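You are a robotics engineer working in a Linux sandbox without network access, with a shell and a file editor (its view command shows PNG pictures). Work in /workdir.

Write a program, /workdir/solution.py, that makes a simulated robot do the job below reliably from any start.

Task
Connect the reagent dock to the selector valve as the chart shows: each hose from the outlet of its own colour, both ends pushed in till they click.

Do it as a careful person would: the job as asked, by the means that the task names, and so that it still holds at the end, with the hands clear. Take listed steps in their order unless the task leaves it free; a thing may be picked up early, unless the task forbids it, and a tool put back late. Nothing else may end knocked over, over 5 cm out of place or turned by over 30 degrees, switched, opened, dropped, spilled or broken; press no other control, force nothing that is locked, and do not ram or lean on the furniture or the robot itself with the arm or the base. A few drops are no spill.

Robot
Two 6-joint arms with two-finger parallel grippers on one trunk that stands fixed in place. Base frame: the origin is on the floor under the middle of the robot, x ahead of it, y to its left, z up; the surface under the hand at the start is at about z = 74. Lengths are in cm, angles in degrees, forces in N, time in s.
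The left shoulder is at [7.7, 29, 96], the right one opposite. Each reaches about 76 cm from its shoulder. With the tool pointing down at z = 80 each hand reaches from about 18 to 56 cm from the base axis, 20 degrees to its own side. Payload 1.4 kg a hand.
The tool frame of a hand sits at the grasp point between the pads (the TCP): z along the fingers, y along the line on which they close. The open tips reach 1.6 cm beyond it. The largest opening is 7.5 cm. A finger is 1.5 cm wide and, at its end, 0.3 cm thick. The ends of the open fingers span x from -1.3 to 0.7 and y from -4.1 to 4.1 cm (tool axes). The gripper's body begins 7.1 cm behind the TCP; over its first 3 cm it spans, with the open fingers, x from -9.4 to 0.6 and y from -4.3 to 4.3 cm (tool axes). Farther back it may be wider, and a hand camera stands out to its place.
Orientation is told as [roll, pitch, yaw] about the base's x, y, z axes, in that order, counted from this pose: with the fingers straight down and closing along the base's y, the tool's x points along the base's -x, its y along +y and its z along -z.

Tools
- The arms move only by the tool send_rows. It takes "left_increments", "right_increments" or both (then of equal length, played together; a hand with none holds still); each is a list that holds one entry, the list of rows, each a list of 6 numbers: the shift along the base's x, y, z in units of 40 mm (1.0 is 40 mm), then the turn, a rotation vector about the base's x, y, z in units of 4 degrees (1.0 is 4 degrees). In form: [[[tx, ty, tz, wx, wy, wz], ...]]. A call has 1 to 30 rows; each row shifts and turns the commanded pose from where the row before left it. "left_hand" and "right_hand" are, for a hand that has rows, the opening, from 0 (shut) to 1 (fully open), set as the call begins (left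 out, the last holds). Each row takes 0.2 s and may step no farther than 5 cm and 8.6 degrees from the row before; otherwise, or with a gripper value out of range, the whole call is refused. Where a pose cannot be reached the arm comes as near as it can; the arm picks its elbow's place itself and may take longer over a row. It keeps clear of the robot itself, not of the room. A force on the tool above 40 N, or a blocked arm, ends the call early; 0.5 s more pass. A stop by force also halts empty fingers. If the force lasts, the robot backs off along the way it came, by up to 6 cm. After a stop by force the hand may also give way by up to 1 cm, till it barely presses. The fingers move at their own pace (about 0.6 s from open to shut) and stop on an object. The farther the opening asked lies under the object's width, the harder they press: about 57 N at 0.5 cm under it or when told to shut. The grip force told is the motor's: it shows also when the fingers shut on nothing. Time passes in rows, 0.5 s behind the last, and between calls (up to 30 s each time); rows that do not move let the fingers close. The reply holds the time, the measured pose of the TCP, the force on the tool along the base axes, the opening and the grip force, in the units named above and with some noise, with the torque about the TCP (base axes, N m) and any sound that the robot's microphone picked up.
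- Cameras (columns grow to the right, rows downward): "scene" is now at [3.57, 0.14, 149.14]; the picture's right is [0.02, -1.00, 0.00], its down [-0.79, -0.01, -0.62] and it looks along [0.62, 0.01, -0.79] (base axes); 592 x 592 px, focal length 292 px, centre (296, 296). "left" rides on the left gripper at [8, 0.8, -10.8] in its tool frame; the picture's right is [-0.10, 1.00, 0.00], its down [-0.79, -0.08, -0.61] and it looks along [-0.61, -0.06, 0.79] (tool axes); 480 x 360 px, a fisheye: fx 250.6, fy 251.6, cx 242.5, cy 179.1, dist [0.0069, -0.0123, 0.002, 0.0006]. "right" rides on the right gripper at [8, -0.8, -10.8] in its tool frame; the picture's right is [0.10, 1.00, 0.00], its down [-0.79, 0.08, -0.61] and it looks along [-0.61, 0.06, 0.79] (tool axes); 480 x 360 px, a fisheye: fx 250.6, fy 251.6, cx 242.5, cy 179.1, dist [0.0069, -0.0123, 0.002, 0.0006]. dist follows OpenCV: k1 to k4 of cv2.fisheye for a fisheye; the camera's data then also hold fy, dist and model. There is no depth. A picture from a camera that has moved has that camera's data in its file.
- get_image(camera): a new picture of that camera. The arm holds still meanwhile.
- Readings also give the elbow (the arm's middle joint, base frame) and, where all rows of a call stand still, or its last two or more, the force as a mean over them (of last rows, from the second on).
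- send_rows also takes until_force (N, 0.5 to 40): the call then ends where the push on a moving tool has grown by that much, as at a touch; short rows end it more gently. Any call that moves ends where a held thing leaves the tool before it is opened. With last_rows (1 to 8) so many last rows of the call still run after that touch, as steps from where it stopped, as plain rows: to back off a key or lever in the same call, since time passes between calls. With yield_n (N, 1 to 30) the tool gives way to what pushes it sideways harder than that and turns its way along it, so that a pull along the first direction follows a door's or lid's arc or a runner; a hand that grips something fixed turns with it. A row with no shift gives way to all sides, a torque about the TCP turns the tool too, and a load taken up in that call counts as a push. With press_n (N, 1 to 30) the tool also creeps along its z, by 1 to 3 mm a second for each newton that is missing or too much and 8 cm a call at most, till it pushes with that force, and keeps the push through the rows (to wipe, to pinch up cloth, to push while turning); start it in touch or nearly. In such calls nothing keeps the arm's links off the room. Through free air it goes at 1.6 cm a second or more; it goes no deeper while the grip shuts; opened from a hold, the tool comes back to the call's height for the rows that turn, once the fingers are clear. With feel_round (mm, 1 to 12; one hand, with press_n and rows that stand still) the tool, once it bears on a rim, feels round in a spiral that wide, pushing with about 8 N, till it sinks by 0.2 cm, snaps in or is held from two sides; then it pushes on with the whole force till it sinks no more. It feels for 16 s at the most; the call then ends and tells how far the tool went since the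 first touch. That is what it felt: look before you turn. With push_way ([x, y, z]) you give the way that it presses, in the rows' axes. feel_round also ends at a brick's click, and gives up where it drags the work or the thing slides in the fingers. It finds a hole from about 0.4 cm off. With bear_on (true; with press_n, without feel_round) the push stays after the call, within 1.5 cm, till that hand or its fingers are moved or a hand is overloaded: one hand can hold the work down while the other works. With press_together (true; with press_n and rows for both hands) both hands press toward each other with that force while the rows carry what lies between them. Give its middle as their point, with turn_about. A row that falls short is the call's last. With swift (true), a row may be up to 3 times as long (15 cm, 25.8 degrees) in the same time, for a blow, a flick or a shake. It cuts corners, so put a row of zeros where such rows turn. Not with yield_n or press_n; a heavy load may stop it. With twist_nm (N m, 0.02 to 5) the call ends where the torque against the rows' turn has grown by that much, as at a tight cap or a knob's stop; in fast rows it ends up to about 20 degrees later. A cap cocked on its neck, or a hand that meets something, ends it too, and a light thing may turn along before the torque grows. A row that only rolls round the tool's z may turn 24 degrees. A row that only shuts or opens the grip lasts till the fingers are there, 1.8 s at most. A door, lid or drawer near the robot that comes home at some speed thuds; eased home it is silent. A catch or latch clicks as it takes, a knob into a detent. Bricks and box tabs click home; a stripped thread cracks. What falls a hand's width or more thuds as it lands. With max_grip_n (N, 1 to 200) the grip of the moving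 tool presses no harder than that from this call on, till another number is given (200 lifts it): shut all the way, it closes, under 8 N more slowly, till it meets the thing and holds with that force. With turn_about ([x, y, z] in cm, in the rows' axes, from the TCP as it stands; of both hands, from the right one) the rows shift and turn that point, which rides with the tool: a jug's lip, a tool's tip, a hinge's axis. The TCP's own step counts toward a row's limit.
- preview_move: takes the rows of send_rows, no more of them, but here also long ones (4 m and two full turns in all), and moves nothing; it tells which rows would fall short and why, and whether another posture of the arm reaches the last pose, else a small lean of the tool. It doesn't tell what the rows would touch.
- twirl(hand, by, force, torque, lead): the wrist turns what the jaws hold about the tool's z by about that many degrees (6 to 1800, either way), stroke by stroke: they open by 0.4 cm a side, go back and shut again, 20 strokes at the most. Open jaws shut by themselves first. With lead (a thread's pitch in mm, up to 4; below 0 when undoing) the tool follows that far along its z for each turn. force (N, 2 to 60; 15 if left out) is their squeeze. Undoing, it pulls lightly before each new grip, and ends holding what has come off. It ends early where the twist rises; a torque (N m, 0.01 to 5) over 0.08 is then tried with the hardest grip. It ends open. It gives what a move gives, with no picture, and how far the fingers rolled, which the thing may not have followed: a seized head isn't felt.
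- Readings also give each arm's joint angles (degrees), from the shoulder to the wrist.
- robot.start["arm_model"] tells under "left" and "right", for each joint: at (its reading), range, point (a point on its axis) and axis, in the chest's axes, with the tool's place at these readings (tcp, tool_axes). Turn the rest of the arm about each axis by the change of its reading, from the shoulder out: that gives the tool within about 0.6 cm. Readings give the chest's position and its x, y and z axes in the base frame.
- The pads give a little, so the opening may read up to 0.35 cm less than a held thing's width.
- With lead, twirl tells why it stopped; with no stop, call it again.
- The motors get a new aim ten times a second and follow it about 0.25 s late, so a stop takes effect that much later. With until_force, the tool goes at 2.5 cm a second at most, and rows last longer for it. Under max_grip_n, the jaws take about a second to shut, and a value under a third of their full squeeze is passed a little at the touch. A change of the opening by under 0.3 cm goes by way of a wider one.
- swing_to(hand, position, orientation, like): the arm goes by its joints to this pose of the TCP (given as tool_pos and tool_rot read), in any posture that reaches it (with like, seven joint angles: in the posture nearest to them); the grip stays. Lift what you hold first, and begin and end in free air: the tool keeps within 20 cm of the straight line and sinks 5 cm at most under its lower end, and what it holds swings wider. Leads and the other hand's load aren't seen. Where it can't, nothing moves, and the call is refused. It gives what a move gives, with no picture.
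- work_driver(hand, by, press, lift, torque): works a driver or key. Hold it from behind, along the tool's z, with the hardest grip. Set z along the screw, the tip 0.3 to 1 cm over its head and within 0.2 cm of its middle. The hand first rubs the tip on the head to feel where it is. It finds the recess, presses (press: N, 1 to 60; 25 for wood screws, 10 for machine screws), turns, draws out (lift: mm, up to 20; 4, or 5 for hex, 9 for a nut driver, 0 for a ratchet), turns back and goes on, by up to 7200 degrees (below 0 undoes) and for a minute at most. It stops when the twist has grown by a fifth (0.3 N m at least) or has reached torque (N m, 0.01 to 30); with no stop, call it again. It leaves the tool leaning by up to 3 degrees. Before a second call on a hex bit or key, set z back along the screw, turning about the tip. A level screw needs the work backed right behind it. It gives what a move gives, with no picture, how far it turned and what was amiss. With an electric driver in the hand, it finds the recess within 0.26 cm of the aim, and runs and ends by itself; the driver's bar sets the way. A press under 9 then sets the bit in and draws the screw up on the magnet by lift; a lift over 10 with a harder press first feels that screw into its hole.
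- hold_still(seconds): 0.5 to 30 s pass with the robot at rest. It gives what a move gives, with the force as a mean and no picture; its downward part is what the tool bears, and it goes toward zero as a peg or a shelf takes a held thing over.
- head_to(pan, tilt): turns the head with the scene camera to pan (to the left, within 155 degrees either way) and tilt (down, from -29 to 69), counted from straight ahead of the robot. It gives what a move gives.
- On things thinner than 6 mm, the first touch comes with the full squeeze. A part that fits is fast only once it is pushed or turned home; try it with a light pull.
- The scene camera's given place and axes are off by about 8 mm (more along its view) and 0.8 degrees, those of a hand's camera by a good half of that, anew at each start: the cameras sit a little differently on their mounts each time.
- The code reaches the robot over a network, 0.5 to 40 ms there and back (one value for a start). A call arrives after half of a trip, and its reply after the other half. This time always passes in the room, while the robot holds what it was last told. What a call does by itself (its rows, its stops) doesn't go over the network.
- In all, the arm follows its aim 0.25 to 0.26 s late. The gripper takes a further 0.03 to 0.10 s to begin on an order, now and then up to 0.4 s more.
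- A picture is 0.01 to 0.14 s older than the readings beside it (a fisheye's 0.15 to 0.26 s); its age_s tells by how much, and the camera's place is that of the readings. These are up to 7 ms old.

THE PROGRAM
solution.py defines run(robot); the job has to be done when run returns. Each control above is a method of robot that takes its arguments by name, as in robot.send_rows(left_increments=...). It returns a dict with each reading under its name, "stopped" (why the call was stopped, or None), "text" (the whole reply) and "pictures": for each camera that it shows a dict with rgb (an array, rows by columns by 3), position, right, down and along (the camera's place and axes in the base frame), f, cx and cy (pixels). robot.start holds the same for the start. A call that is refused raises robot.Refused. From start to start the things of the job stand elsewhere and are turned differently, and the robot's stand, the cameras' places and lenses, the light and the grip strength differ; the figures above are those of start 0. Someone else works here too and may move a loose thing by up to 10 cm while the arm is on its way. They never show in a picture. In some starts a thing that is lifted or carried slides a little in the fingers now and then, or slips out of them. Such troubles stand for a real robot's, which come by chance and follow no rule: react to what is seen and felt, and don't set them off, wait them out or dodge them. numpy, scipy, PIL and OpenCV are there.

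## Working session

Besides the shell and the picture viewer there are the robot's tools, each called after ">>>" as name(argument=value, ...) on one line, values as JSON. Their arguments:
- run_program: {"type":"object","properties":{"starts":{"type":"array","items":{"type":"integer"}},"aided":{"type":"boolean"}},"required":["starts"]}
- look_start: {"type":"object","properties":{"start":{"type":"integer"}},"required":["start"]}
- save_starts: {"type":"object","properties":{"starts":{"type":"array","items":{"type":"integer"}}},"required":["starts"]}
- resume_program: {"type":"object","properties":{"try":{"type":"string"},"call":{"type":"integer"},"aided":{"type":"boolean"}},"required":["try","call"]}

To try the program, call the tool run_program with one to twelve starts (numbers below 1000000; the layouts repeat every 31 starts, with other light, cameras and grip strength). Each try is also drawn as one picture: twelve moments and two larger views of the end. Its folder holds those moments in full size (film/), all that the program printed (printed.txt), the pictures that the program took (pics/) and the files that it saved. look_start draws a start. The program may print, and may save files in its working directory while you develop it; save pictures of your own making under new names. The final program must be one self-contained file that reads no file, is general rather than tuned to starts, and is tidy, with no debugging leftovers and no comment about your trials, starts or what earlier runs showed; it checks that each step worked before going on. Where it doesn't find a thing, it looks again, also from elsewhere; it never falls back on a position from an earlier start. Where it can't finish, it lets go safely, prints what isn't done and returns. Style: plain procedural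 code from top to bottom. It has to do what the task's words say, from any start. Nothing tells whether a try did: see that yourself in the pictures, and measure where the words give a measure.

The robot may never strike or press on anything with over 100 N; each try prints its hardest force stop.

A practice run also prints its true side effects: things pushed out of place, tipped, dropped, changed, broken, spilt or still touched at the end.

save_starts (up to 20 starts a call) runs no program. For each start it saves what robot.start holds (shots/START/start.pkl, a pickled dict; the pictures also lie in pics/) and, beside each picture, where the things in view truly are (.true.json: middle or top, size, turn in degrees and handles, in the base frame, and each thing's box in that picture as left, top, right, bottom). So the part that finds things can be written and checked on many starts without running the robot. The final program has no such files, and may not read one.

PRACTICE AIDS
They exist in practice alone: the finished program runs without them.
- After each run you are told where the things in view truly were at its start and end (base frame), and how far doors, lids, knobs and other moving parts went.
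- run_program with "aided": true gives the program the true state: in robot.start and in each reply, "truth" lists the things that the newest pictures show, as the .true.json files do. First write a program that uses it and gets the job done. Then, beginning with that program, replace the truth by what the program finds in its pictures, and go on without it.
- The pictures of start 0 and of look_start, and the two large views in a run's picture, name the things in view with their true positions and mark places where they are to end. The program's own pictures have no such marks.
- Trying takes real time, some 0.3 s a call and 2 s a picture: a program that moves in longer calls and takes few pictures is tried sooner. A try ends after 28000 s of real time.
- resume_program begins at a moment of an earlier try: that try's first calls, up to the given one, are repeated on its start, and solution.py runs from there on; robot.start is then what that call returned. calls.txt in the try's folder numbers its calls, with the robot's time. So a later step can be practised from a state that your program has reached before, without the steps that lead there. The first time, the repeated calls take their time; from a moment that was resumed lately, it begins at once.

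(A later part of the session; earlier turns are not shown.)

```bash
cd /workdir && sed -n 420,900p solution.py
```

```text
    outside = (off > 1.25) & (off < 1.55)
    rings = mean_over(view, (off > 0.4) & (off < 0.8)) - mean_over(view, outside)
    if name == "valve":
        blue, _ = top_view(picture, picture["share"]["blue"], (35, -55), (75, 60), TOP, cell)
        hole = mean_over(view, (off > 0.4) & (off < 0.8)) - mean_over(view, off < 0.2)
        rings = (rings + 0.5 * np.minimum(hole, 0.1)) * (mean_over(blue, outside) > 0.05)
    best = (0.0, None, None)
    for facing in np.arange(-24.0, 24.5, 1.0):
        steps = (ports_of(dict(device, middle=np.zeros(3), facing=facing))[:, :2] / cell).round().astype(int)
        each = np.array([np.roll(rings, -step, (0, 1)) for step in steps])
        score = 0.5 * (each.mean(0) + each.min(0))
        if score.max() > best[0]:
            best = (score.max(), places.reshape(-1, 3)[score.argmax()], facing)
    if best[0] < 0.12:
        return None
    return dict(device, middle=best[1], facing=best[2], score=best[0])


def outlet_colours(picture, dock):
    """Which of the dock's ports has which colour."""
    rings = to_pixels(picture, ports_of(dock)[:, None] + 0.6 * dock["radius"] * circle(12))
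    match = np.array([sample(picture["share"][colour], rings).mean(1) for colour in COLOURS])
    colours, ports = linear_sum_assignment(-match)
    if match[colours, ports].min() < 0.3:
        return None
    return dict(zip(COLOURS, ports.tolist()))


def digit_shapes():
    """The digits 1 to 5, drawn in strokes."""
    strokes = [[(5, 6), (11, 2), (11, 26)],
               [(4, 8), (5, 3), (10, 2), (15, 4), (15, 10), (4, 23), (4, 26), (16, 26)],
               [(4, 6), (6, 2), (13, 2), (15, 6), (14, 11), (9, 13), (14, 15), (16, 20), (14, 26), (6, 26), (4, 21)],
               [(13, 26), (13, 2), (11, 2), (3, 20), (17, 20)],
               [(15, 2), (5, 2), (4, 14), (10, 10), (15, 13), (16, 20), (13, 26), (6, 26), (4, 21)]]
    return [cv2.polylines(np.zeros((36, 28), np.float32), [np.array(s) + 4], False, 1.0, 4) for s in strokes]


def read_chart(picture, dock):
    """Follows each colour's arrow on the chart and reads the digit that it points at."""
    rows, columns = np.indices(picture["grey"].shape)
    behind = dock["middle"] + (dock["depth"] - dock["front"]) * level(dock["facing"])
    beyond = rows < to_pixels(picture, behind)[1] - 5
    on_paper = cv2.dilate(picture["grey"], np.ones((15, 15))) > 1.15
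    discs = []
    for colour in COLOURS:
        share = picture["share"][colour] * beyond * on_paper * (np.abs(columns - to_pixels(picture, behind)[0]) < 110)
        blurred = cv2.GaussianBlur(share, (0, 0), 3.0)
        row, column = np.unravel_index(blurred.argmax(), blurred.shape)
        if blurred.max() < 0.4:
            return None
        discs.append([column, row])
    discs = np.array(discs, float)
    ends = discs[np.argsort(discs[:, 0])[[0, -1]]]
    across = (ends[1] - ends[0]) / 4.0
    pitch = np.linalg.norm(across)
    ink = 1.0 - picture["grey"] / cv2.dilate(picture["grey"], np.ones((9, 9)))
    match = []
    for colour, disc in zip(COLOURS, discs):
        offset = np.stack([columns, rows], -1) - disc
        near = np.linalg.norm(offset, axis=-1) / pitch
        share = picture["share"][colour]
        disc = disc + np.average(offset[near < 0.45], 0, share[near < 0.45])
        arrow = (near > 0.5) & (near < 1.2) & (offset[..., 1] > 1.5 * np.abs(offset[..., 0]))
        down = unit(np.average(np.stack([columns, rows], -1)[arrow], 0, share[arrow] ** 2 + 1e-9) - disc)
        scores = []
        for height in np.arange(0.44, 0.75, 0.04):
            v, u = np.mgrid[0.85 / height * 28:2.0 / height * 28, -22:23] / 28.0
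            patch = sample(ink, disc + 0.62 * u[..., None] * across + height * pitch * v[..., None] * down)
            patch = np.nan_to_num(patch).astype(np.float32)
            scores.append([cv2.matchTemplate(patch, cv2.GaussianBlur(shape, (0, 0), 1.8), cv2.TM_CCOEFF_NORMED).max()
                           for shape in digit_shapes()])
        match.append(np.max(scores, 0))
    match = np.array(match)
    colours, digits = linear_sum_assignment(-match)
    if match[colours, digits].min() < 0.6:
        return None
    return dict(zip(COLOURS, digits.tolist()))


def ring_rows(picture, image, device, expected, scope):
    """The likeliest places in the picture for a row of five rings, as the pixels of their middles."""
    soft = np.pad(cv2.GaussianBlur(image, (0, 0), 0.8), 200)
    eye = picture["position"]
    wide, high = round(70 * scope), round(50 * scope)
    shifts = np.mgrid[-wide:wide + 1:2, -high:high + 1].reshape(2, -1).T
    rows = []
    for roll in 1.5 * np.arange(-round(4 * scope), round(4 * scope) + 1):
        for nearer in 0.8 * np.arange(-round(3 * scope), round(3 * scope) + 1):
            ports = eye + (expected - eye - nearer * unit(expected[2] - eye)) @ turn(roll * level(device["facing"])).T
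            means = []
            for scale in (0.8, 1.3):
                rims = np.clip(to_pixels(picture, ports[:, None] + scale * device["radius"] * circle(12)), -99, 499)
                at = rims.round().astype(int) + 200 + shifts[:, None, None]
                means.append(soft[at[..., 1], at[..., 0]])
            score = np.minimum(means[0] - means[1], 0.4).mean((1, 2))
            rows += [(score[i], to_pixels(picture, ports) + shifts[i]) for i in np.argsort(-score)[:300:3]]
    distinct = []
    for score, row in sorted(rows, key=lambda entry: -entry[0]):
        if len(distinct) < 5 and score > 0.08 and all(np.abs(row - other).mean() > 3.5 for other in distinct):
            distinct.append(row)
    return distinct


def locate_ports(picture, device, expected, tilt, scope):
    """Where a hand's camera sees the five ports and how it sees the device tilted; None if it is unsure."""
    image, eye = ring_image(picture, device["name"]), picture["position"]
    centres, outward = np.repeat(expected, 36, 0), np.tile(circle(36), (5, 1)) @ tilt.T
    rim, onward = centres + device["radius"] * outward, np.cross(tilt @ UP, outward)
    spread = np.array([1.5, 1.5, 1.5, 4.0, 4.0, 4.0, 0.5]) * max(scope, 0.4)

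    def placed(pose, points):
        return eye + (points - eye) @ turn(pose[3:6]).T + pose[:3]

    def outline(pose):
        pixels = to_pixels(picture, placed(pose, rim))
        normals = unit(to_pixels(picture, placed(pose, rim + 0.01 * onward)) - pixels)[:, ::-1] * [-1.0, 1.0]
        return pixels + pose[6] * normals, normals

    best, best_score = None, 0.42
    for row in ring_rows(picture, image, device, expected, scope):
        rough = least_squares(lambda pose: np.r_[(to_pixels(picture, placed(pose, expected)) - row).ravel() / 1.5,
                                                 pose / spread], np.zeros(7)).x
        pose, agree = fit_outline(image, outline, rough, spread, (5.0, 3.0, 2.0, 2.0), 0.08, 0.5)
        each = agree.reshape(5, -1).mean(1)
        score = each.mean() - 0.03 * np.sum((pose / spread) ** 2)
        if score > best_score and (each > 0.3).sum() >= (5 if scope > 0.5 else 3):
            best, best_score = (placed(pose, expected), turn(pose[3:6]) @ tilt), score
        if best_score > 0.8:
            break
    return best


# ---------------------------------------------------------------- the couplings

def without_devices(picture, colour, margin):
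    """A colour's share in the picture, with the devices' tops and the blue valve's sides blanked."""
    share = picture["share"][colour].copy()
    for name, device in state["devices"].items():
        ahead, across = level(device["facing"]), level(device["facing"] - 90.0)
        corners = [device["middle"] * [1, 1, 0] + a * ahead + b * across + z * UP
                   for a in np.linspace(-margin, device["depth"] + margin, 5) - device["front"]
                   for b in np.linspace(-1.0, 1.0, 5) * (device["width"] / 2 + margin)
                   for z in (TABLE if (name, colour) == ("valve", "blue") else TABLE + 2.0, TOP + margin)]
        cv2.fillConvexPoly(share, cv2.convexHull(to_pixels(picture, corners).round().astype(np.int32)), 0.0)
    return share


def trail_heading(view, offsets, heading):
    """A coupling's heading, refined by the line that it forms with the first of its hose."""
    for width in (1.5, 1.1):
        along, across = offsets @ level(heading), offsets @ level(heading + 90.0)
        near = (along > -4.0) & (along < 1.3) & (np.abs(across) < width)
        heading += np.degrees(np.arctan(np.polyfit(along[near], across[near], 1, w=view[near] + 1e-6)[0]))
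    return wrap(heading)


def find_couplings(picture, share, low, high, height=TABLE + RADIUS, cell=0.2):
    """The two likeliest lying couplings in an image of their colour's share: middle and heading of each."""
    view, places = top_view(picture, share, low, high, height, cell)
    grey, _ = top_view(picture, picture["grey"] * (1.0 - picture["coloured"]), low, high, height, cell)
    x, y = stencil(2.6, cell)
    headings = np.arange(0.0, 180.0, 7.5)
    scores = []
    for heading in headings:
        cos, sin, _ = level(heading)
        along, across = np.abs(x * cos + y * sin), np.abs(y * cos - x * sin)
        scores.append(mean_over(view, (along < 1.4) & (across < 0.6))
                      - 0.6 * mean_over(view, (along < 1.4) & (across > 0.9) & (across < 1.4))
                      - 0.4 * mean_over(view, (along > 1.7) & (along < 2.2) & (across < 0.7)))
    score, turned = np.max(scores, 0), np.argmax(scores, 0)
    found = []
    while len(found) < 2 and score.max() > 0.42:
        cell_at = np.unravel_index(score.argmax(), score.shape)
        middle, heading = places[cell_at], headings[turned[cell_at]]
        along, across = (places - middle) @ level(heading), np.abs((places - middle) @ level(heading + 90.0))
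        hose = (np.abs(along) > 2.2) & (np.abs(along) < 5.0) & (across < 0.35 * np.abs(along) - 0.3)
        collar = (np.abs(np.abs(along) - 1.85) < 0.25) & (across < 0.4)
        backward = ((view * np.sign(along))[hose].sum() * cell ** 2 + (grey * np.sign(along))[collar].mean()
                    + 0.3 * unit((places - middle)[view > 0.2].mean(0)) @ level(heading))
        heading = trail_heading(view, places - middle, heading + 180.0 * (backward > 0))
        found.append(dict(middle=middle, heading=heading))
        score[(np.abs(along) < 3.0) & (across < 1.2)] = 0.0
    return found


def fit_coupling(picture, colour, middle, heading):
    """Refines a lying coupling's place from the outline of its coloured body. None if that does not fit."""
    eye = picture["position"]

    def outline(pose):
        centre, axis = middle + pose[:3], level(heading + pose[3])
        side = unit(np.cross(axis, eye - centre))
        top = np.cross(side, axis)
        steps = np.linspace(-1.0, 1.1, 9)[:, None]
        points = [centre + steps * axis + sign * SEEN_RADIUS * side for sign in (-1.0, 1.0)]
        outward = [-side] * len(steps) + [side] * len(steps)
        for sign, radius, spans in ((1.0, SEEN_RADIUS, (0.44, 0.48, 0.52)), (-1.0, 0.55, (0.1, 0.25, 0.4))):
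            end, spans = centre + sign * SEEN_BODY / 2 * axis, np.r_[spans, np.negative(spans)][:, None]
            bulge = np.sign(sign * axis @ (eye - end)) * np.sqrt(radius ** 2 - spans ** 2)
            points.append(end + spans * side - bulge * top)
            outward += [sign * axis] * len(spans)
        pixels = to_pixels(picture, np.vstack(points))
        return pixels, unit(to_pixels(picture, np.vstack(points) + 0.01 * np.array(outward)) - pixels)

    pose, agree = fit_outline(picture["share"][colour], outline, np.zeros(4), np.array([1.0, 1.0, 1.0, 10.0]),
                              (6.0, 4.0, 2.5), 0.12, 1.2)
    if agree.mean() < 0.5:
        return None
    # A coupling in the shade looks thinner and so farther off, but it cannot lie under the table.
    ray = middle + pose[:3] - eye
    height = np.clip(eye[2] + ray[2], TABLE + RADIUS - 0.4, TABLE + RADIUS + 1.9)
    return dict(middle=eye + ray * (height - eye[2]) / ray[2], heading=wrap(heading + pose[3]))


def trace(view):
    """The smooth line from side to side of a top view that holds the most colour: its row and colour in each column."""
    steps, total, came = np.arange(-4, 5), view[:, 0], []
    for column in view.T[1:]:
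        options = np.array([np.roll(total, step) - 0.03 * step ** 2 for step in steps])
        total = options.max(0) + column
        came.append(steps[options.argmax(0)])
    rows = [total.argmax()]
    for step in came[::-1]:
        rows.append((rows[-1] - step[rows[-1]]) % len(total))
    return np.array(rows[::-1]), view[rows[::-1], np.arange(len(rows))]


def crossings(picture):
    """For each crossing of two hoses on the table, the colour that lies on top and the one beneath."""
    row = min(device["middle"][0] for device in state["devices"].values())
    lines = {colour: trace(top_view(picture, without_devices(picture, colour, 1.0), (row - 30.0, -40.0),
                                    (row, 56.0), TABLE + 0.5, 0.15)[0]) for colour in COLOURS}
    found = []
    for upper, lower in permutations(COLOURS, 2):
        apart = lines[upper][0] - lines[lower][0]
        for (close,) in find_objects(label(np.abs(apart) <= 4)[0]):
            before, after = slice(close.start - 12, close.start), slice(close.stop, close.stop + 12)
            if before.start >= 0 and after.stop <= len(apart) and apart[close.start - 1] * apart[close.stop] < 0:
                usual = min(np.median(lines[colour][1][part]) for colour in (upper, lower) for part in (before, after))
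                lead = np.average(lines[upper][1][close] - lines[lower][1][close], weights=0.3 ** np.abs(apart[close]))
                if usual > 0.15 and lead > 0.3 * usual:
                    found.append((upper, lower))
    return found


def fingertip_ray(picture, darkness, point):
    """The ray to the end of the finger that should end near this point."""
    column, row = to_pixels(picture, point).round().astype(int)
    window = cv2.resize(darkness[row - 30:row + 36, column - 30:column + 31], None, fx=4, fy=4)
    finger = (window > 0.5 * np.percentile(window, 98)).astype(np.uint8)
    finger = cv2.morphologyEx(finger, cv2.MORPH_OPEN, np.ones((7, 7)))
    count, labels, sizes, _ = cv2.connectedComponentsWithStats(finger)
    if count < 2:
        return None
    rows, columns = np.nonzero(labels == 1 + sizes[1:, cv2.CC_STAT_AREA].argmax())
    end = np.array([columns[rows < rows.min() + 10].mean(), rows.min()])
    return to_rays(picture, (end + 0.5) / 4.0 - 0.5 + [column - 30, row - 30]) if rows.min() > 0 else None


def camera_shift(hand, background):
    """How far the hand's camera sits off its told place, from where it sees the open fingers' ends."""
    picture = photo(hand)
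    darkness = np.clip(1.0 - picture["grey"] / background["grey"], 0.0, 1.0)
    place, axes = tool_pose(hand)
    ends = [place + axes @ (FINGERTIP + [0.0, side * (gap(hand) / 2 + 0.27), 0.0]) for side in (-1, 1)]
    rays = [fingertip_ray(picture, darkness, end) for end in ends]
    if any(ray is None for ray in rays):
        return None
    crossing = [np.eye(3) - np.outer(ray, ray) for ray in rays]
    eye = np.linalg.solve(sum(crossing), sum(c @ end for c, end in zip(crossing, ends)))
    shift = axes.T @ (eye - picture["position"])
    miss = max(np.linalg.norm(c @ (end - eye)) for c, end in zip(crossing, ends))
    return shift if np.linalg.norm(shift) < 2.5 and miss < 0.13 else None


# ---------------------------------------------------------------- planning

def grip_pose(coupling, grip):
    """The tool's pose for pinching a lying coupling, and the way in which the tool leaves it."""
    heading, tilt = coupling["heading"] + 180.0 * grip["flip"], grip["tilt"]
    leaning = turn(grip["lean"] * level(heading))
    below = 1.6 * np.cos(np.radians(tilt)) + (0.35 if tilt > 0 else -0.7) * np.sin(np.radians(tilt)) - RADIUS
    place = (coupling["middle"] - NECK * (grip.get("tight") == "neck") * level(coupling["heading"])
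             - (0.17 + 0.016 * tilt) * level(heading) + below * leaning @ UP)
    return place, leaning @ tool_axes(0, tilt, heading - 180.0), leaning @ UP


def plug_pose(port, yaw, nose, tilt=np.eye(3), pitch=GRIP_TILT - 90.0):
    """The tool's pose that has the held coupling upright with its nose (tool axes) at this place."""
    axes = turn(np.degrees(np.cross(UP, tilt @ UP))) @ tool_axes(0, pitch, yaw)
    return port - axes @ nose, axes


def gripper_outline():
    """Points on the half-open gripper and its camera, in tool axes."""
    fingers = [(x, side * (1.6 + 2.35 * part), 1.6 - 8.7 * part) for side in (-1, 1)
               for part in np.linspace(0, 1, 8) for x in (0.7, 0.2 - 4.4 * part, -0.35 - 8.7 * part)]
    body = [(x, y, z) for x in np.linspace(0.6, -9.4, 5) for y in np.linspace(-4.5, 4.5, 4) for z in (-7.1, -10.1)]
    camera = [(8.0 + x, y, -10.8 + z) for x in (-2, 4) for y in (-3, 3) for z in (-4, 2)]
    return np.array(fingers + body + camera)


def faces_of(device, points):
    """How far points lie outside a device's front, back, left and right, and these faces' outward headings."""
    ahead = (points - device["middle"]) @ level(device["facing"]) + device["front"]
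    left = (points - device["middle"]) @ level(device["facing"] + 90.0)
    outside = [-ahead, ahead - device["depth"], left - device["width"] / 2, -left - device["width"] / 2]
    return np.array(outside), device["facing"] + np.array([180.0, 0.0, 90.0, -90.0])


def room(place, axes):
    """How far the gripper in this pose keeps from the dock, the valve and the couplings that stand in them."""
    points = place + gripper_outline() @ axes.T
    gaps = []
    for name, device in state["devices"].items():
        gaps.append(np.maximum(faces_of(device, points)[0].max(0), points[:, 2] - TOP - 0.6).min())
        for colour, port in device["port"].items():
            if name not in state["open"][colour]:
                beside = np.linalg.norm((points - ports_of(device)[port])[:, :2], axis=1) - 1.5
                gaps.append(np.maximum(beside, points[:, 2] - TOP - 5.5).min())
    return min(gaps)


def nearest_face(coupling):
    """How far a coupling lies from the nearest device, and the heading that leads off that device."""
    outside, headings = min((faces_of(device, coupling["middle"]) for device in state["devices"].values()),
                            key=lambda faces: faces[0].max())
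    return outside.max(), headings[outside.argmax()]


def ease(hand, place, axes):
    """How far, in this pose, the joints keep from their limits and the elbow from being nearly straight."""
    q, miss = inverse(hand, place, axes)
    low, high = state[hand]["range"].T
    return min(*(q - low), *(high - q), q[2] - 12.0) if miss < 0.05 else 0.0


def grip_cost(coupling, grip):
    """What speaks against taking the coupling with this grip; infinite if it cannot be done."""
    place, axes, out = grip_pose(coupling, grip)
    distance, away = nearest_face(dict(middle=place))
    give = max(3.1 - distance, 0.0) * level(away) * ("tight" in grip)
    if room(place + give, axes) < 0.8 + 0.7 * coupling.get("bumps", 0):
        return np.inf
    least = np.inf
    for rise in (0.0, 6.0):
        least = min(least, ease(grip["hand"], place + rise * out, axes))
        if least < 4.0:
            return np.inf
    failures = sum(all(tried.get(key) == grip.get(key) for key in ("hand", "tilt", "flip", "tight"))
                   and abs(tried["lean"] - grip["lean"]) < 9.0 for tried in coupling.get("tried", []))
    return grip["cost"] + max(10.0 - least, 0.0) / 2.0 + 4.0 * failures


def best_grips(coupling, grips, count):
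    """So many of these grips as suit the coupling best, each with its whole cost."""
    best = []
    for grip in sorted(grips, key=lambda grip: grip["cost"]):
        if len(best) >= count and grip["cost"] >= best[count - 1]["cost"]:
            break
        best = sorted(best + [dict(grip, cost=grip_cost(coupling, grip))], key=lambda grip: grip["cost"])
    return [grip for grip in best[:count] if grip["cost"] < np.inf]


def plug_yaw(hand, name, colour):
    """The way that this hand can face while it plugs this port, or None if it cannot reach it."""
    device = state["devices"][name]
    known = device.setdefault("yaws", {})
    if (hand, colour) not in known:
        port, nose = ports_of(device)[device["port"][colour]], np.array([3.6, 0.0, 2.7])
        yaws = device["facing"] - SIDE[hand] * np.array([0.0, 8.0, 16.0, 24.0, 32.0])
        known[hand, colour] = next((yaw for yaw in yaws if all(
            ease(hand, *plug_pose(port + ahead * level(yaw) + rise * UP, yaw, nose)) > 4.0
            for ahead, rise in ((2.0, -2.5), (-6.0, 7.0)))), None)
    return known[hand, colour]


def plugging_grip(coupling, name):
    """The best grip from which this coupling can go straight into the device, or None."""
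    grips = []
    for hand in HANDS:
        yaw = plug_yaw(hand, name, coupling["colour"])
        if yaw is not None:
            askew = abs(yaw - state["devices"][name]["facing"])
            grips += [dict(hand=hand, tilt=GRIP_TILT, flip=False, lean=lean, cost=abs(lean) / 8.0 + askew / 12.0)
                      for lean in (0.0, -8.0, 8.0, -15.0, 15.0, -21.0, 21.0)]
    return next(iter(best_grips(coupling, grips, 1)), None)


def crowding(coupling, picture):
    """How much of the other hoses lies where the fingers would come down."""
    along, across = np.mgrid[-2.4:2.5:0.3, -1.8:1.9:0.3]
    places = (coupling["middle"] + along[..., None] * level(coupling["heading"])
              + across[..., None] * level(coupling["heading"] + 90.0))
    others = sum(sample(picture["share"][colour], to_pixels(picture, places))
                 for colour in COLOURS if colour != coupling["colour"])
    return float(np.nan_to_num(others).clip(0.1).mean() - 0.1)


def free_spots(coupling, picture):
    """Places on the table to which a coupling can be drawn, the best first."""
    dock, valve = state["devices"]["dock"], state["devices"]["valve"]
    row = min(dock["middle"][0], valve["middle"][0])
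    trail = coupling["middle"] - 15.0 * level(coupling["heading"])
    anchors = [ports_of(device)[device["port"][coupling["colour"]]] for name, device in state["devices"].items()
               if name not in state["open"][coupling["colour"]]]
    # A coupling that has been sliding back is drawn farther each time.
    spots, far = [], min(1.5 * state["tries"][coupling["colour"]], 10.0)
    for x in np.arange(row - 22.0, row - 7.5, 1.0):
        for y in np.arange(valve["middle"][1] - 22.0, dock["middle"][1] + 22.0, 2.0):
            middle = np.array([x, y, TABLE + RADIUS])
            way = np.linalg.norm(middle - coupling["middle"])
            if way > 2.5 and all(np.linalg.norm(middle - port) < HOSE_REACH for port in anchors):
                slack = max(0.0, 15.0 - np.linalg.norm(middle - trail)) + 1.5 * max(0.0, far - way)
                for bend in (0.0, -18.0, 18.0):
                    spot = dict(colour=coupling["colour"], middle=middle, heading=heading_of(middle - trail) + bend)
                    spot["cost"] = (way + 2.0 * slack + 200.0 * crowding(spot, picture) + abs(bend) / 12.0
                                    + abs(wrap(spot["heading"] - coupling["heading"])) / 8.0)
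                    spots.append(spot)
    return sorted(spots, key=lambda spot: spot["cost"])


def good_spots(coupling, name, picture):
    """The free spots from which a coupling can be taken for plugging, even if it comes to lie a little off."""
    for spot in free_spots(coupling, picture)[:400]:
        strays = [dict(spot, middle=spot["middle"] + [1.0, side, 0.0], heading=spot["heading"] + 6.0 * side)
                  for side in (-1.5, 1.5)]
        if all(grip and grip["cost"] < 4.5 for grip in (plugging_grip(stray, name) for stray in strays)):
            yield spot


def plan_shift(coupling, name, picture):
    """A grip for a coupling that lies badly, and a spot for it from which it can be taken for plugging."""
    grips = [dict(hand=hand, tilt=tilt, flip=flip, lean=lean, cost=abs(lean) / 12.0 + abs(tilt) / 20.0)
             for lean in (0.0, -10.0, 10.0, -20.0, 20.0) for tilt in (0.0, 12.0, GRIP_TILT, -12.0, -22.0)
             for flip in (False, True) for hand in HANDS]
    # In a tight grip, one finger slides down a device's face to get behind the coupling or its hose.
    grips += [dict(grip, lean=more * grip["lean"], cost=grip["cost"] + extra, tight=part)
              for grip in grips if abs(grip["lean"]) == 20.0 and abs(grip["tilt"]) < 15.0
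              for part, more, extra in (("body", 1.3, 2.0), ("body", 1.0, 3.0), ("neck", 1.3, 4.0), ("neck", 1.0, 5.0))]
    # A coupling that points at a device is taken by its hose.
    grips += [dict(grip, cost=grip["cost"] + 7.0, tight="neck") for grip in grips if abs(grip["lean"]) < 15.0]
    grips = best_grips(coupling, grips, 4)
    for spot in good_spots(coupling, name, picture) if grips else []:
        for grip in grips:
            if grip_cost(spot, grip) < np.inf:
                return grip, spot
    return None


def runs_under_dock(coupling):
    """How far behind the dock's front the hose of a coupling at its left side goes in under it; 0 for any other."""
    front, _, beside, _ = faces_of(state["devices"]["dock"], coupling["middle"])[0]
    return max(-front - 0.17 * beside, 0.0) if 0.0 < beside < 12.0 else 0.0


def after_drag(coupling, port):
    """Where a hose's free end will lie once the other end is in this port."""
    away = (coupling["middle"] - port) * [1, 1, 0]
    drag = np.linalg.norm(away) - HOSE_REACH + 1.0
    if drag < 2.0:
        return coupling, 0.0
    return dict(coupling, middle=coupling["middle"] - drag * unit(away), heading=heading_of(away)), drag


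def loose_couplings(picture):
    """The couplings that lie on the table, by colour, from left to right."""
    row = min(device["middle"][0] for device in state["devices"].values())
    loose = {}
    for colour, ends in state["open"].items():
        if ends:
            share = without_devices(picture, colour, 2.0 if picture.get("model") == "fisheye" else 0.15)
            found = find_couplings(picture, share, (row - 34.0, -55.0), (row + 20.0, 68.0), cell=0.25)[:len(ends)]
            for end in found:
                end["colour"] = colour
                for note in state["notes"]:
                    if note["colour"] == colour and np.linalg.norm(note["middle"] - end["middle"]) < 1.2:
                        end.update(note)
            loose[colour] = sorted(found, key=lambda end: -end["middle"][1])
    return loose
```

```bash
cd /workdir && sed -n 900,1200p solution.py
```

```text
    return loose


def next_steps(picture):
    """What could be done next, the best first: a loose coupling and the device that it is to go into.

    A hose that has been begun comes first, then those that no other lies on, and of these the farthest.
    """
    steps = []
    for colour, ends in loose_couplings(picture).items():
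        names = state["open"][colour]
        covering = sum(state["crossings"].count((other, colour)) > state["crossings"].count((colour, other))
                       for other in COLOURS if state["open"][other])
        if len(ends) < len(names):
            between = np.mean([device["middle"][1] for device in state["devices"].values()])
            names = ["dock" if end["middle"][1] > between else "valve" for end in ends]
        for i, (end, name) in enumerate(zip(ends, names)):
            grip = plugging_grip(end, name)
            cost = min(grip["cost"], 5.0) if grip else 5.0
            if len(ends) == 2:
                device = state["devices"][name]
                other, drag = after_drag(ends[1 - i], ports_of(device)[device["port"][colour]])
                other_grip = plugging_grip(other, names[1 - i])
                cost += 0.4 * drag + (min(other_grip["cost"], 5.0) if other_grip else 5.0)
            begun = len(state["open"][colour]) == 1
            rank = 30.0 * covering - 200.0 * begun - np.mean([each["middle"][0] for each in ends])
            steps.append(dict(coupling=end, name=name, grip=grip, order=(len(end.get("tried", [])) // 4, rank, cost)))
    return sorted((step for step in steps if state["tries"][step["coupling"]["colour"]] < TRIES),
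                  key=lambda step: step["order"])


# ---------------------------------------------------------------- taking and laying down

def holds(hand):
    return 0.9 < gap(hand) < 1.5


def look_for(picture, coupling, reach):
    """Finds a lying coupling in a hand's picture, within so far of where it is expected. None if it is not there."""
    middle = coupling["middle"]
    found = find_couplings(picture, picture["share"][coupling["colour"]], middle - reach - 5.0, middle + reach + 5.0,
                           middle[2], 0.15)
    for near in sorted(found, key=lambda near: np.linalg.norm(near["middle"] - middle)):
        if np.linalg.norm(near["middle"] - middle) < reach:
            if reach < 2.0 and abs(wrap(near["heading"] - coupling["heading"])) > 90.0:
                near["heading"] += 180.0
            fitted = fit_coupling(picture, coupling["colour"], near["middle"], near["heading"])
            if fitted and (reach > 2.0 or abs(wrap(fitted["heading"] - coupling["heading"])) < 25.0):
                return dict(coupling, **fitted)
    return None


def finger_room(picture, coupling, side):
    """How far from the coupling's axis a finger may come down on this side without taking in a neighbour."""
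    along, across = np.mgrid[-1.6:1.5:0.2, 0.9:2.25:0.1]
    places = (coupling["middle"] - 0.4 * UP + along[..., None] * level(coupling["heading"])
              + side * across[..., None] * level(coupling["heading"] + 90.0))
    others = sum(sample(picture["share"][colour], to_pixels(picture, places))
                 for colour in COLOURS if colour != coupling["colour"])
    taken = across[0][(others > 0.5).sum(0) > 1]
    return float(np.clip(taken.min() - 0.55, 1.0, 1.6)) if len(taken) else 1.6


def give_way(hand, picture, coupling):
    """Another hose that lies between the open fingers would be lifted along, so it is connected first."""
    colour, (place, axes) = coupling["colour"], tool_pose(hand)
    along, across = np.mgrid[-1.2:0.5:0.1, -1.0:1.01:0.05]
    between = to_pixels(picture, (place + axes @ FINGERTIP) * [1, 1, 0] + (coupling["middle"][2] - 0.45) * UP
                        + along[..., None] * level(coupling["heading"])
                        + across[..., None] * (gap(hand) / 2 - 0.1) * unit(axes[:, 1] * [1, 1, 0]))
    for other in COLOURS:
        free_to_wait = len(state["open"][colour]) == 2 and (other, colour) not in state["crossings"]
        if other != colour and state["open"][other] and free_to_wait:
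            if (sample(picture["share"][other], between) > 0.4).any(1).mean() > 0.4:
                state["crossings"].append((other, colour))
                state["notes"].pop()
                raise Trouble("the %s hose lies against the %s coupling" % (other, colour))


def sight_coupling(coupling, grip, reach):
    """Looks at a lying coupling from a little above and behind, where the fingers do not hide it."""
    hand = grip["hand"]
    place, axes, out = grip_pose(coupling, grip)
    back = -unit(axes[:, 0] * [1, 1, 0])
    view = place + 7.0 * out + grip["tilt"] / 9.0 * back
    if np.linalg.norm(tool_pose(hand)[0] - view) > 15.0:
        sweep_to(hand, view + (CLEAR - view[2]) * UP, axes, **{hand + "_hand": 0.45})
    for further in (0.0, 2.5):
        go(hand, view + further * (out + back), axes, rest=3)
        picture = photo(hand)
        seen = look_for(picture, coupling, reach)
        if seen:
            return seen, picture
    raise Trouble("the %s coupling is not where it was" % coupling["colour"])


def approach(coupling, grip):
    """Sights a coupling that was seen from afar, and makes sure that the planned grip still suits it."""
    seen, picture = sight_coupling(coupling, grip, 5.0)
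    if abs(wrap(seen["heading"] - coupling["heading"])) > 90.0:
        # A finger may have hidden the hose, which tells the coupling's two ends apart.
        seen, picture = sight_coupling(dict(coupling, middle=seen["middle"]), grip, 5.0)
    turned = abs(wrap(seen["heading"] - coupling["heading"]))
    if turned > 12.0:
        state["notes"][-1]["heading"] = seen["heading"]
        if turned > 35.0 or "tight" not in grip and grip_cost(dict(coupling, heading=seen["heading"]), grip) == np.inf:
            raise Trouble("the %s coupling does not lie as it seemed to" % coupling["colour"])
    return seen, picture


def take(coupling, grip):
    """Pinches a lying coupling. Returns the coupling as it lies in the shut fingers."""
    hand, colour = grip["hand"], coupling["colour"]
    seen, picture = approach(coupling, grip)
    for attempt in range(3):
        rooms = [finger_room(picture, seen, side) for side in (1.0, -1.0)]
        aside = (rooms[0] - rooms[1]) / 2.0 * level(seen["heading"] + 90.0)
        place, axes, out = grip_pose(seen, grip)
        go(hand, place + aside + 4.0 * out, axes, rest=0, **{hand + "_hand": sum(rooms) / 7.5})
        settle(hand, place + aside + 2.3 * out, axes, 0.35)
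        seen = look_for(photo(hand), seen, 1.9) or seen
        place, axes, out = grip_pose(seen, grip)
        place = place + aside + (0.9 * np.tan(np.radians(abs(grip["lean"]))) - 0.15) * out
        if np.linalg.norm(np.cross(place - tool_pose(hand)[0], out)) > min(rooms) - RADIUS - 0.1:
            settle(hand, place + 1.9 * out, axes, 0.25)
        touch_down(hand, place, axes, out)
        play({hand: []}, 2)
        picture = photo(hand)
        there = look_for(picture, seen, 1.9)
        off = grip_pose(there or seen, grip)[0] + aside - tool_pose(hand)[0]
        height, along, across = -off @ out, abs(off @ level(seen["heading"])), abs(off @ axes[:, 1])
        if (height < 0.75 + 0.03 * abs(grip["lean"]) + 0.3 * attempt and across < 0.8
                and along < (0.45 if grip["tilt"] == GRIP_TILT else 0.8) and (there or attempt)):
            break
        go(hand, tool_pose(hand)[0] + 3.0 * out, axes, rest=0)
        if height > 2.0 or attempt == 2:
            state["notes"][-1]["bumps"] = coupling.get("bumps", 0) + (height > 2.0)
            raise Trouble("the fingers do not get down round the %s coupling" % colour)
        seen, picture = sight_coupling(there or seen, grip, 1.9)
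    seen = there or seen
    give_way(hand, picture, seen)
    play({hand: []}, 5, **{hand + "_hand": 0.0})
    seen = look_for(photo(hand), dict(seen, middle=seen["middle"] + aside), 1.9) if holds(hand) else None
    if not seen:
        raise Trouble("the fingers did not get the %s coupling" % colour)
    return seen


def take_at_face(coupling, grip):
    """Pinches a coupling that lies against a device, or the hose right behind it."""
    hand, away = grip["hand"], level(nearest_face(coupling)[1])
    seen, _ = approach(coupling, grip)
    place, axes, out = grip_pose(seen, grip)
    opening = 2.0 if grip["tight"] == "body" else 1.5
    go(hand, place + 4.5 * out + 0.7 * away, axes, step=1.0, rest=0, **{hand + "_hand": opening / 7.5})
    settle(hand, place + 2.8 * out + 0.5 * away, axes, 0.35, 0.8)
    seen = look_for(photo(hand), seen, 1.9) or seen
    place, axes, out = grip_pose(seen, grip)
    place = place + 0.3 * away
    settle(hand, place + 2.6 * UP, axes, 0.25, 0.5)
    go(hand, place - 1.0 * UP, axes, step=0.4, free=False)
    play({hand: []}, 5, **{hand + "_hand": 0.0})
    seen = look_for(photo(hand), seen, 1.9) or seen
    if gap(hand) < 0.1:
        go(hand, tool_pose(hand)[0] + 3.0 * out + away, axes, step=1.5)
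        raise Trouble("the fingers did not get behind the %s coupling" % coupling["colour"])
    return seen


def lay_down(hand, grip, spot, hold):
    """Lays the held coupling, whose middle is at hold (tool axes), on the table and lets go."""
    _, axes, out = grip_pose(spot, grip)
    place = spot["middle"] - axes @ hold
    go(hand, place + 2.5 * UP, axes, step=2.5, rest=0)
    touch_down(hand, place, axes, UP)
    play({hand: []}, 3, **{hand + "_hand": 0.36})
    go(hand, tool_pose(hand)[0] + 4.0 * out, axes, step=2.0, rest=0)


def shift(coupling, grip, spot):
    """Draws a coupling that lies badly to a better spot."""
    hand = grip["hand"]
    seen = take_at_face(coupling, grip) if "tight" in grip else take(coupling, grip)
    place, axes = tool_pose(hand)
    go(hand, place + 2.5 * grip_pose(seen, grip)[2], axes, step=1.5, rest=0)
    spot = dict(spot, middle=spot["middle"] + seen["middle"] - coupling["middle"])
    lay_down(hand, grip, spot, axes.T @ (seen["middle"] - place))


# ---------------------------------------------------------------- a hose under the dock

def pinch_cartridge(hand, dock):
    """Pinches the sides of the dock's leftmost cartridge, which stands a little proud of its top."""
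    ports, tilt = ports_of(dock), np.eye(3)
    ahead, axes = level(dock["facing"]), tool_axes(0, -32.0, dock["facing"])
    sweep_to(hand, ports[2] + 12.0 * UP, axes, **{hand + "_hand": (CARTRIDGE + 0.75) / 7.5})
    for back in (0.0, 3.0, -2.0):
        go(hand, ports[2] + 10.0 * UP - back * ahead, axes, rest=3)
        seen = locate_ports(photo(hand), dock, ports, tilt, 1.0)
        if seen:
            break
    else:
        raise Trouble("the ports of the dock cannot be made out")
    ports, tilt = seen
    settle(hand, ports[1] + 3.0 * ahead + 5.0 * UP, axes)
    seen = locate_ports(photo(hand), dock, ports, tilt, 0.5)
    ports, tilt = seen or (ports, tilt)
    left, up = unit(ports[0] - ports[4]), tilt @ UP
    ahead = np.cross(left, up)
    place, axes = ports[0] + 5.0 * ahead + 2.2 * up + 1.1 * left, np.array([ahead, left, up]).T @ tool_axes(0, -32.0, 0)
    # The inner finger touches the cartridge's top, then hops across it till it sinks into the gap beside it.
    settle(hand, place + 2.0 * up, axes)
    touch_down(hand, place, axes, up)
    top = tool_pose(hand)[0] @ up
    for _ in range(10):
        place = place + (top - place @ up) * up - 0.25 * left
        go(hand, tool_pose(hand)[0] + 0.7 * up, axes, rest=0)
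        settle(hand, place + 0.4 * up, axes, 0.12)
        go(hand, place - 1.0 * up, axes, step=0.4, free=False)
        if tool_pose(hand)[0] @ up < top - 0.3:
            go(hand, place - 1.6 * up, axes, free=False)
            play({hand: []}, 5, **{hand + "_hand": 0.0})
            break
    if abs(gap(hand) - CARTRIDGE) > 0.4:
        raise Trouble("the fingers did not get the dock's cartridge")


def swing_dock(hand, way, lag):
    """Tips the dock's left end up and sets it down so much farther back, which takes its foot over a hose."""
    dock = state["devices"]["dock"]
    pinch_cartridge(hand, dock)
    ahead, arm_length = level(dock["facing"]), 22.6
    start, start_axes = tool_pose(hand)
    pivot = start - arm_length * level(dock["facing"] + 90.0)
    q, force, rise, swing, play_taken, lifted = posture(hand), 0.0, 0.0, 0.0, 0.0, False
    for _ in range(30):
        moved = tool_pose(hand)[0] - start
        play_taken = moved[2] if force <= 15.0 and not lifted else play_taken
        height = moved[2] - play_taken
        if moved @ ahead > way or gap(hand) < CARTRIDGE - 0.5 or force > 26.0:
            break
        if not lifted and height > 0.75:
            # Once the arm swings, the joints' friction no longer holds it down.
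            lifted, force, rise = True, force + (rise - 1.8) / 0.35 - 6.0, 1.8
        if lifted:
            force, swing = force + 2.2 * np.clip(1.3 - height, -1.5, 0.5), swing + 1.5 * (height > 0.7)
        else:
            force, rise = force + (5.0 if force < 15.0 else 0.8), rise + 0.25
        spin = turn(-swing * UP)
        tipped = turn(np.degrees(max(rise - 0.9, 0.0) / arm_length) * ahead)
        before, q = q, nearest(hand, pivot + spin @ (start - pivot) + rise * UP, spin @ tipped @ start_axes, q)
        aim = with_lead(hand, before, [q])[0]
        if not lifted:
            aim[1] = q[1] + 0.6 * state[hand]["band"][0, 1]
        aim += push_lead(hand, q, force * UP, FINGERTIP)
        # A tool that stays turned too far from its aim counts as blocked, so the wrist's lead is cut short.
        aim[3] += max(np.linalg.norm(turn_vector(forward(hand, aim)[1] @ tool_pose(hand)[1].T)) - lag, 0.0)
        play({hand: [aim]})
    place, axes = tool_pose(hand)
    down = nearest(hand, np.r_[place[:2], start[2]], axes, q)
    aim = state[hand]["aim"]
    play({hand: [aim + part * (down - aim) for part in np.linspace(0.1, 1.0, 10)]}, 2)
    play({hand: []}, 3, **{hand + "_hand": (CARTRIDGE + 1.0) / 7.5})
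    go(hand, tool_pose(hand)[0] + 5.0 * UP, axes, step=2.5, rest=0)


def free_trapped_hose():
    """A hose that lies behind the dock's front left foot cannot reach its ports till the foot has been moved."""
    ends = [end for ends in loose_couplings(photo("scene")).values() for end in ends]
    trapped = max(ends, key=runs_under_dock, default=None)
    if not trapped or runs_under_dock(trapped) < 1.6:
        return
    first = ports_of(state["devices"]["dock"])[0]
    way = whole_way = np.clip(runs_under_dock(trapped) + 0.6, 4.0, 4.6)
    for lag in (18.0, 17.0, 16.0, 17.5):
        try:
            swing_dock("left", way, lag)
        except Trouble as trouble:
            print("Trying again:", trouble)
            play({"left": [posture("left")]}, 3, left_hand=0.75)
        park("left")
        follow_devices(photo("scene"))
        way = whole_way - np.linalg.norm(ports_of(state["devices"]["dock"])[0] - first)
        if way < 1.1:
            return
    print("The %s hose stays caught under the dock, and is left alone." % trapped["colour"])
    state["tries"][trapped["colour"]] = TRIES


# ---------------------------------------------------------------- plugging

def nose_place(hand, nose):
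    place, axes = tool_pose(hand)
    return place + axes @ nose


def carried_over(ports, tilt, way):
    """Where a hand will see the ports after its camera has gone this way: it sits a little askew of its readings."""
    return ports + way - tilt @ way
```

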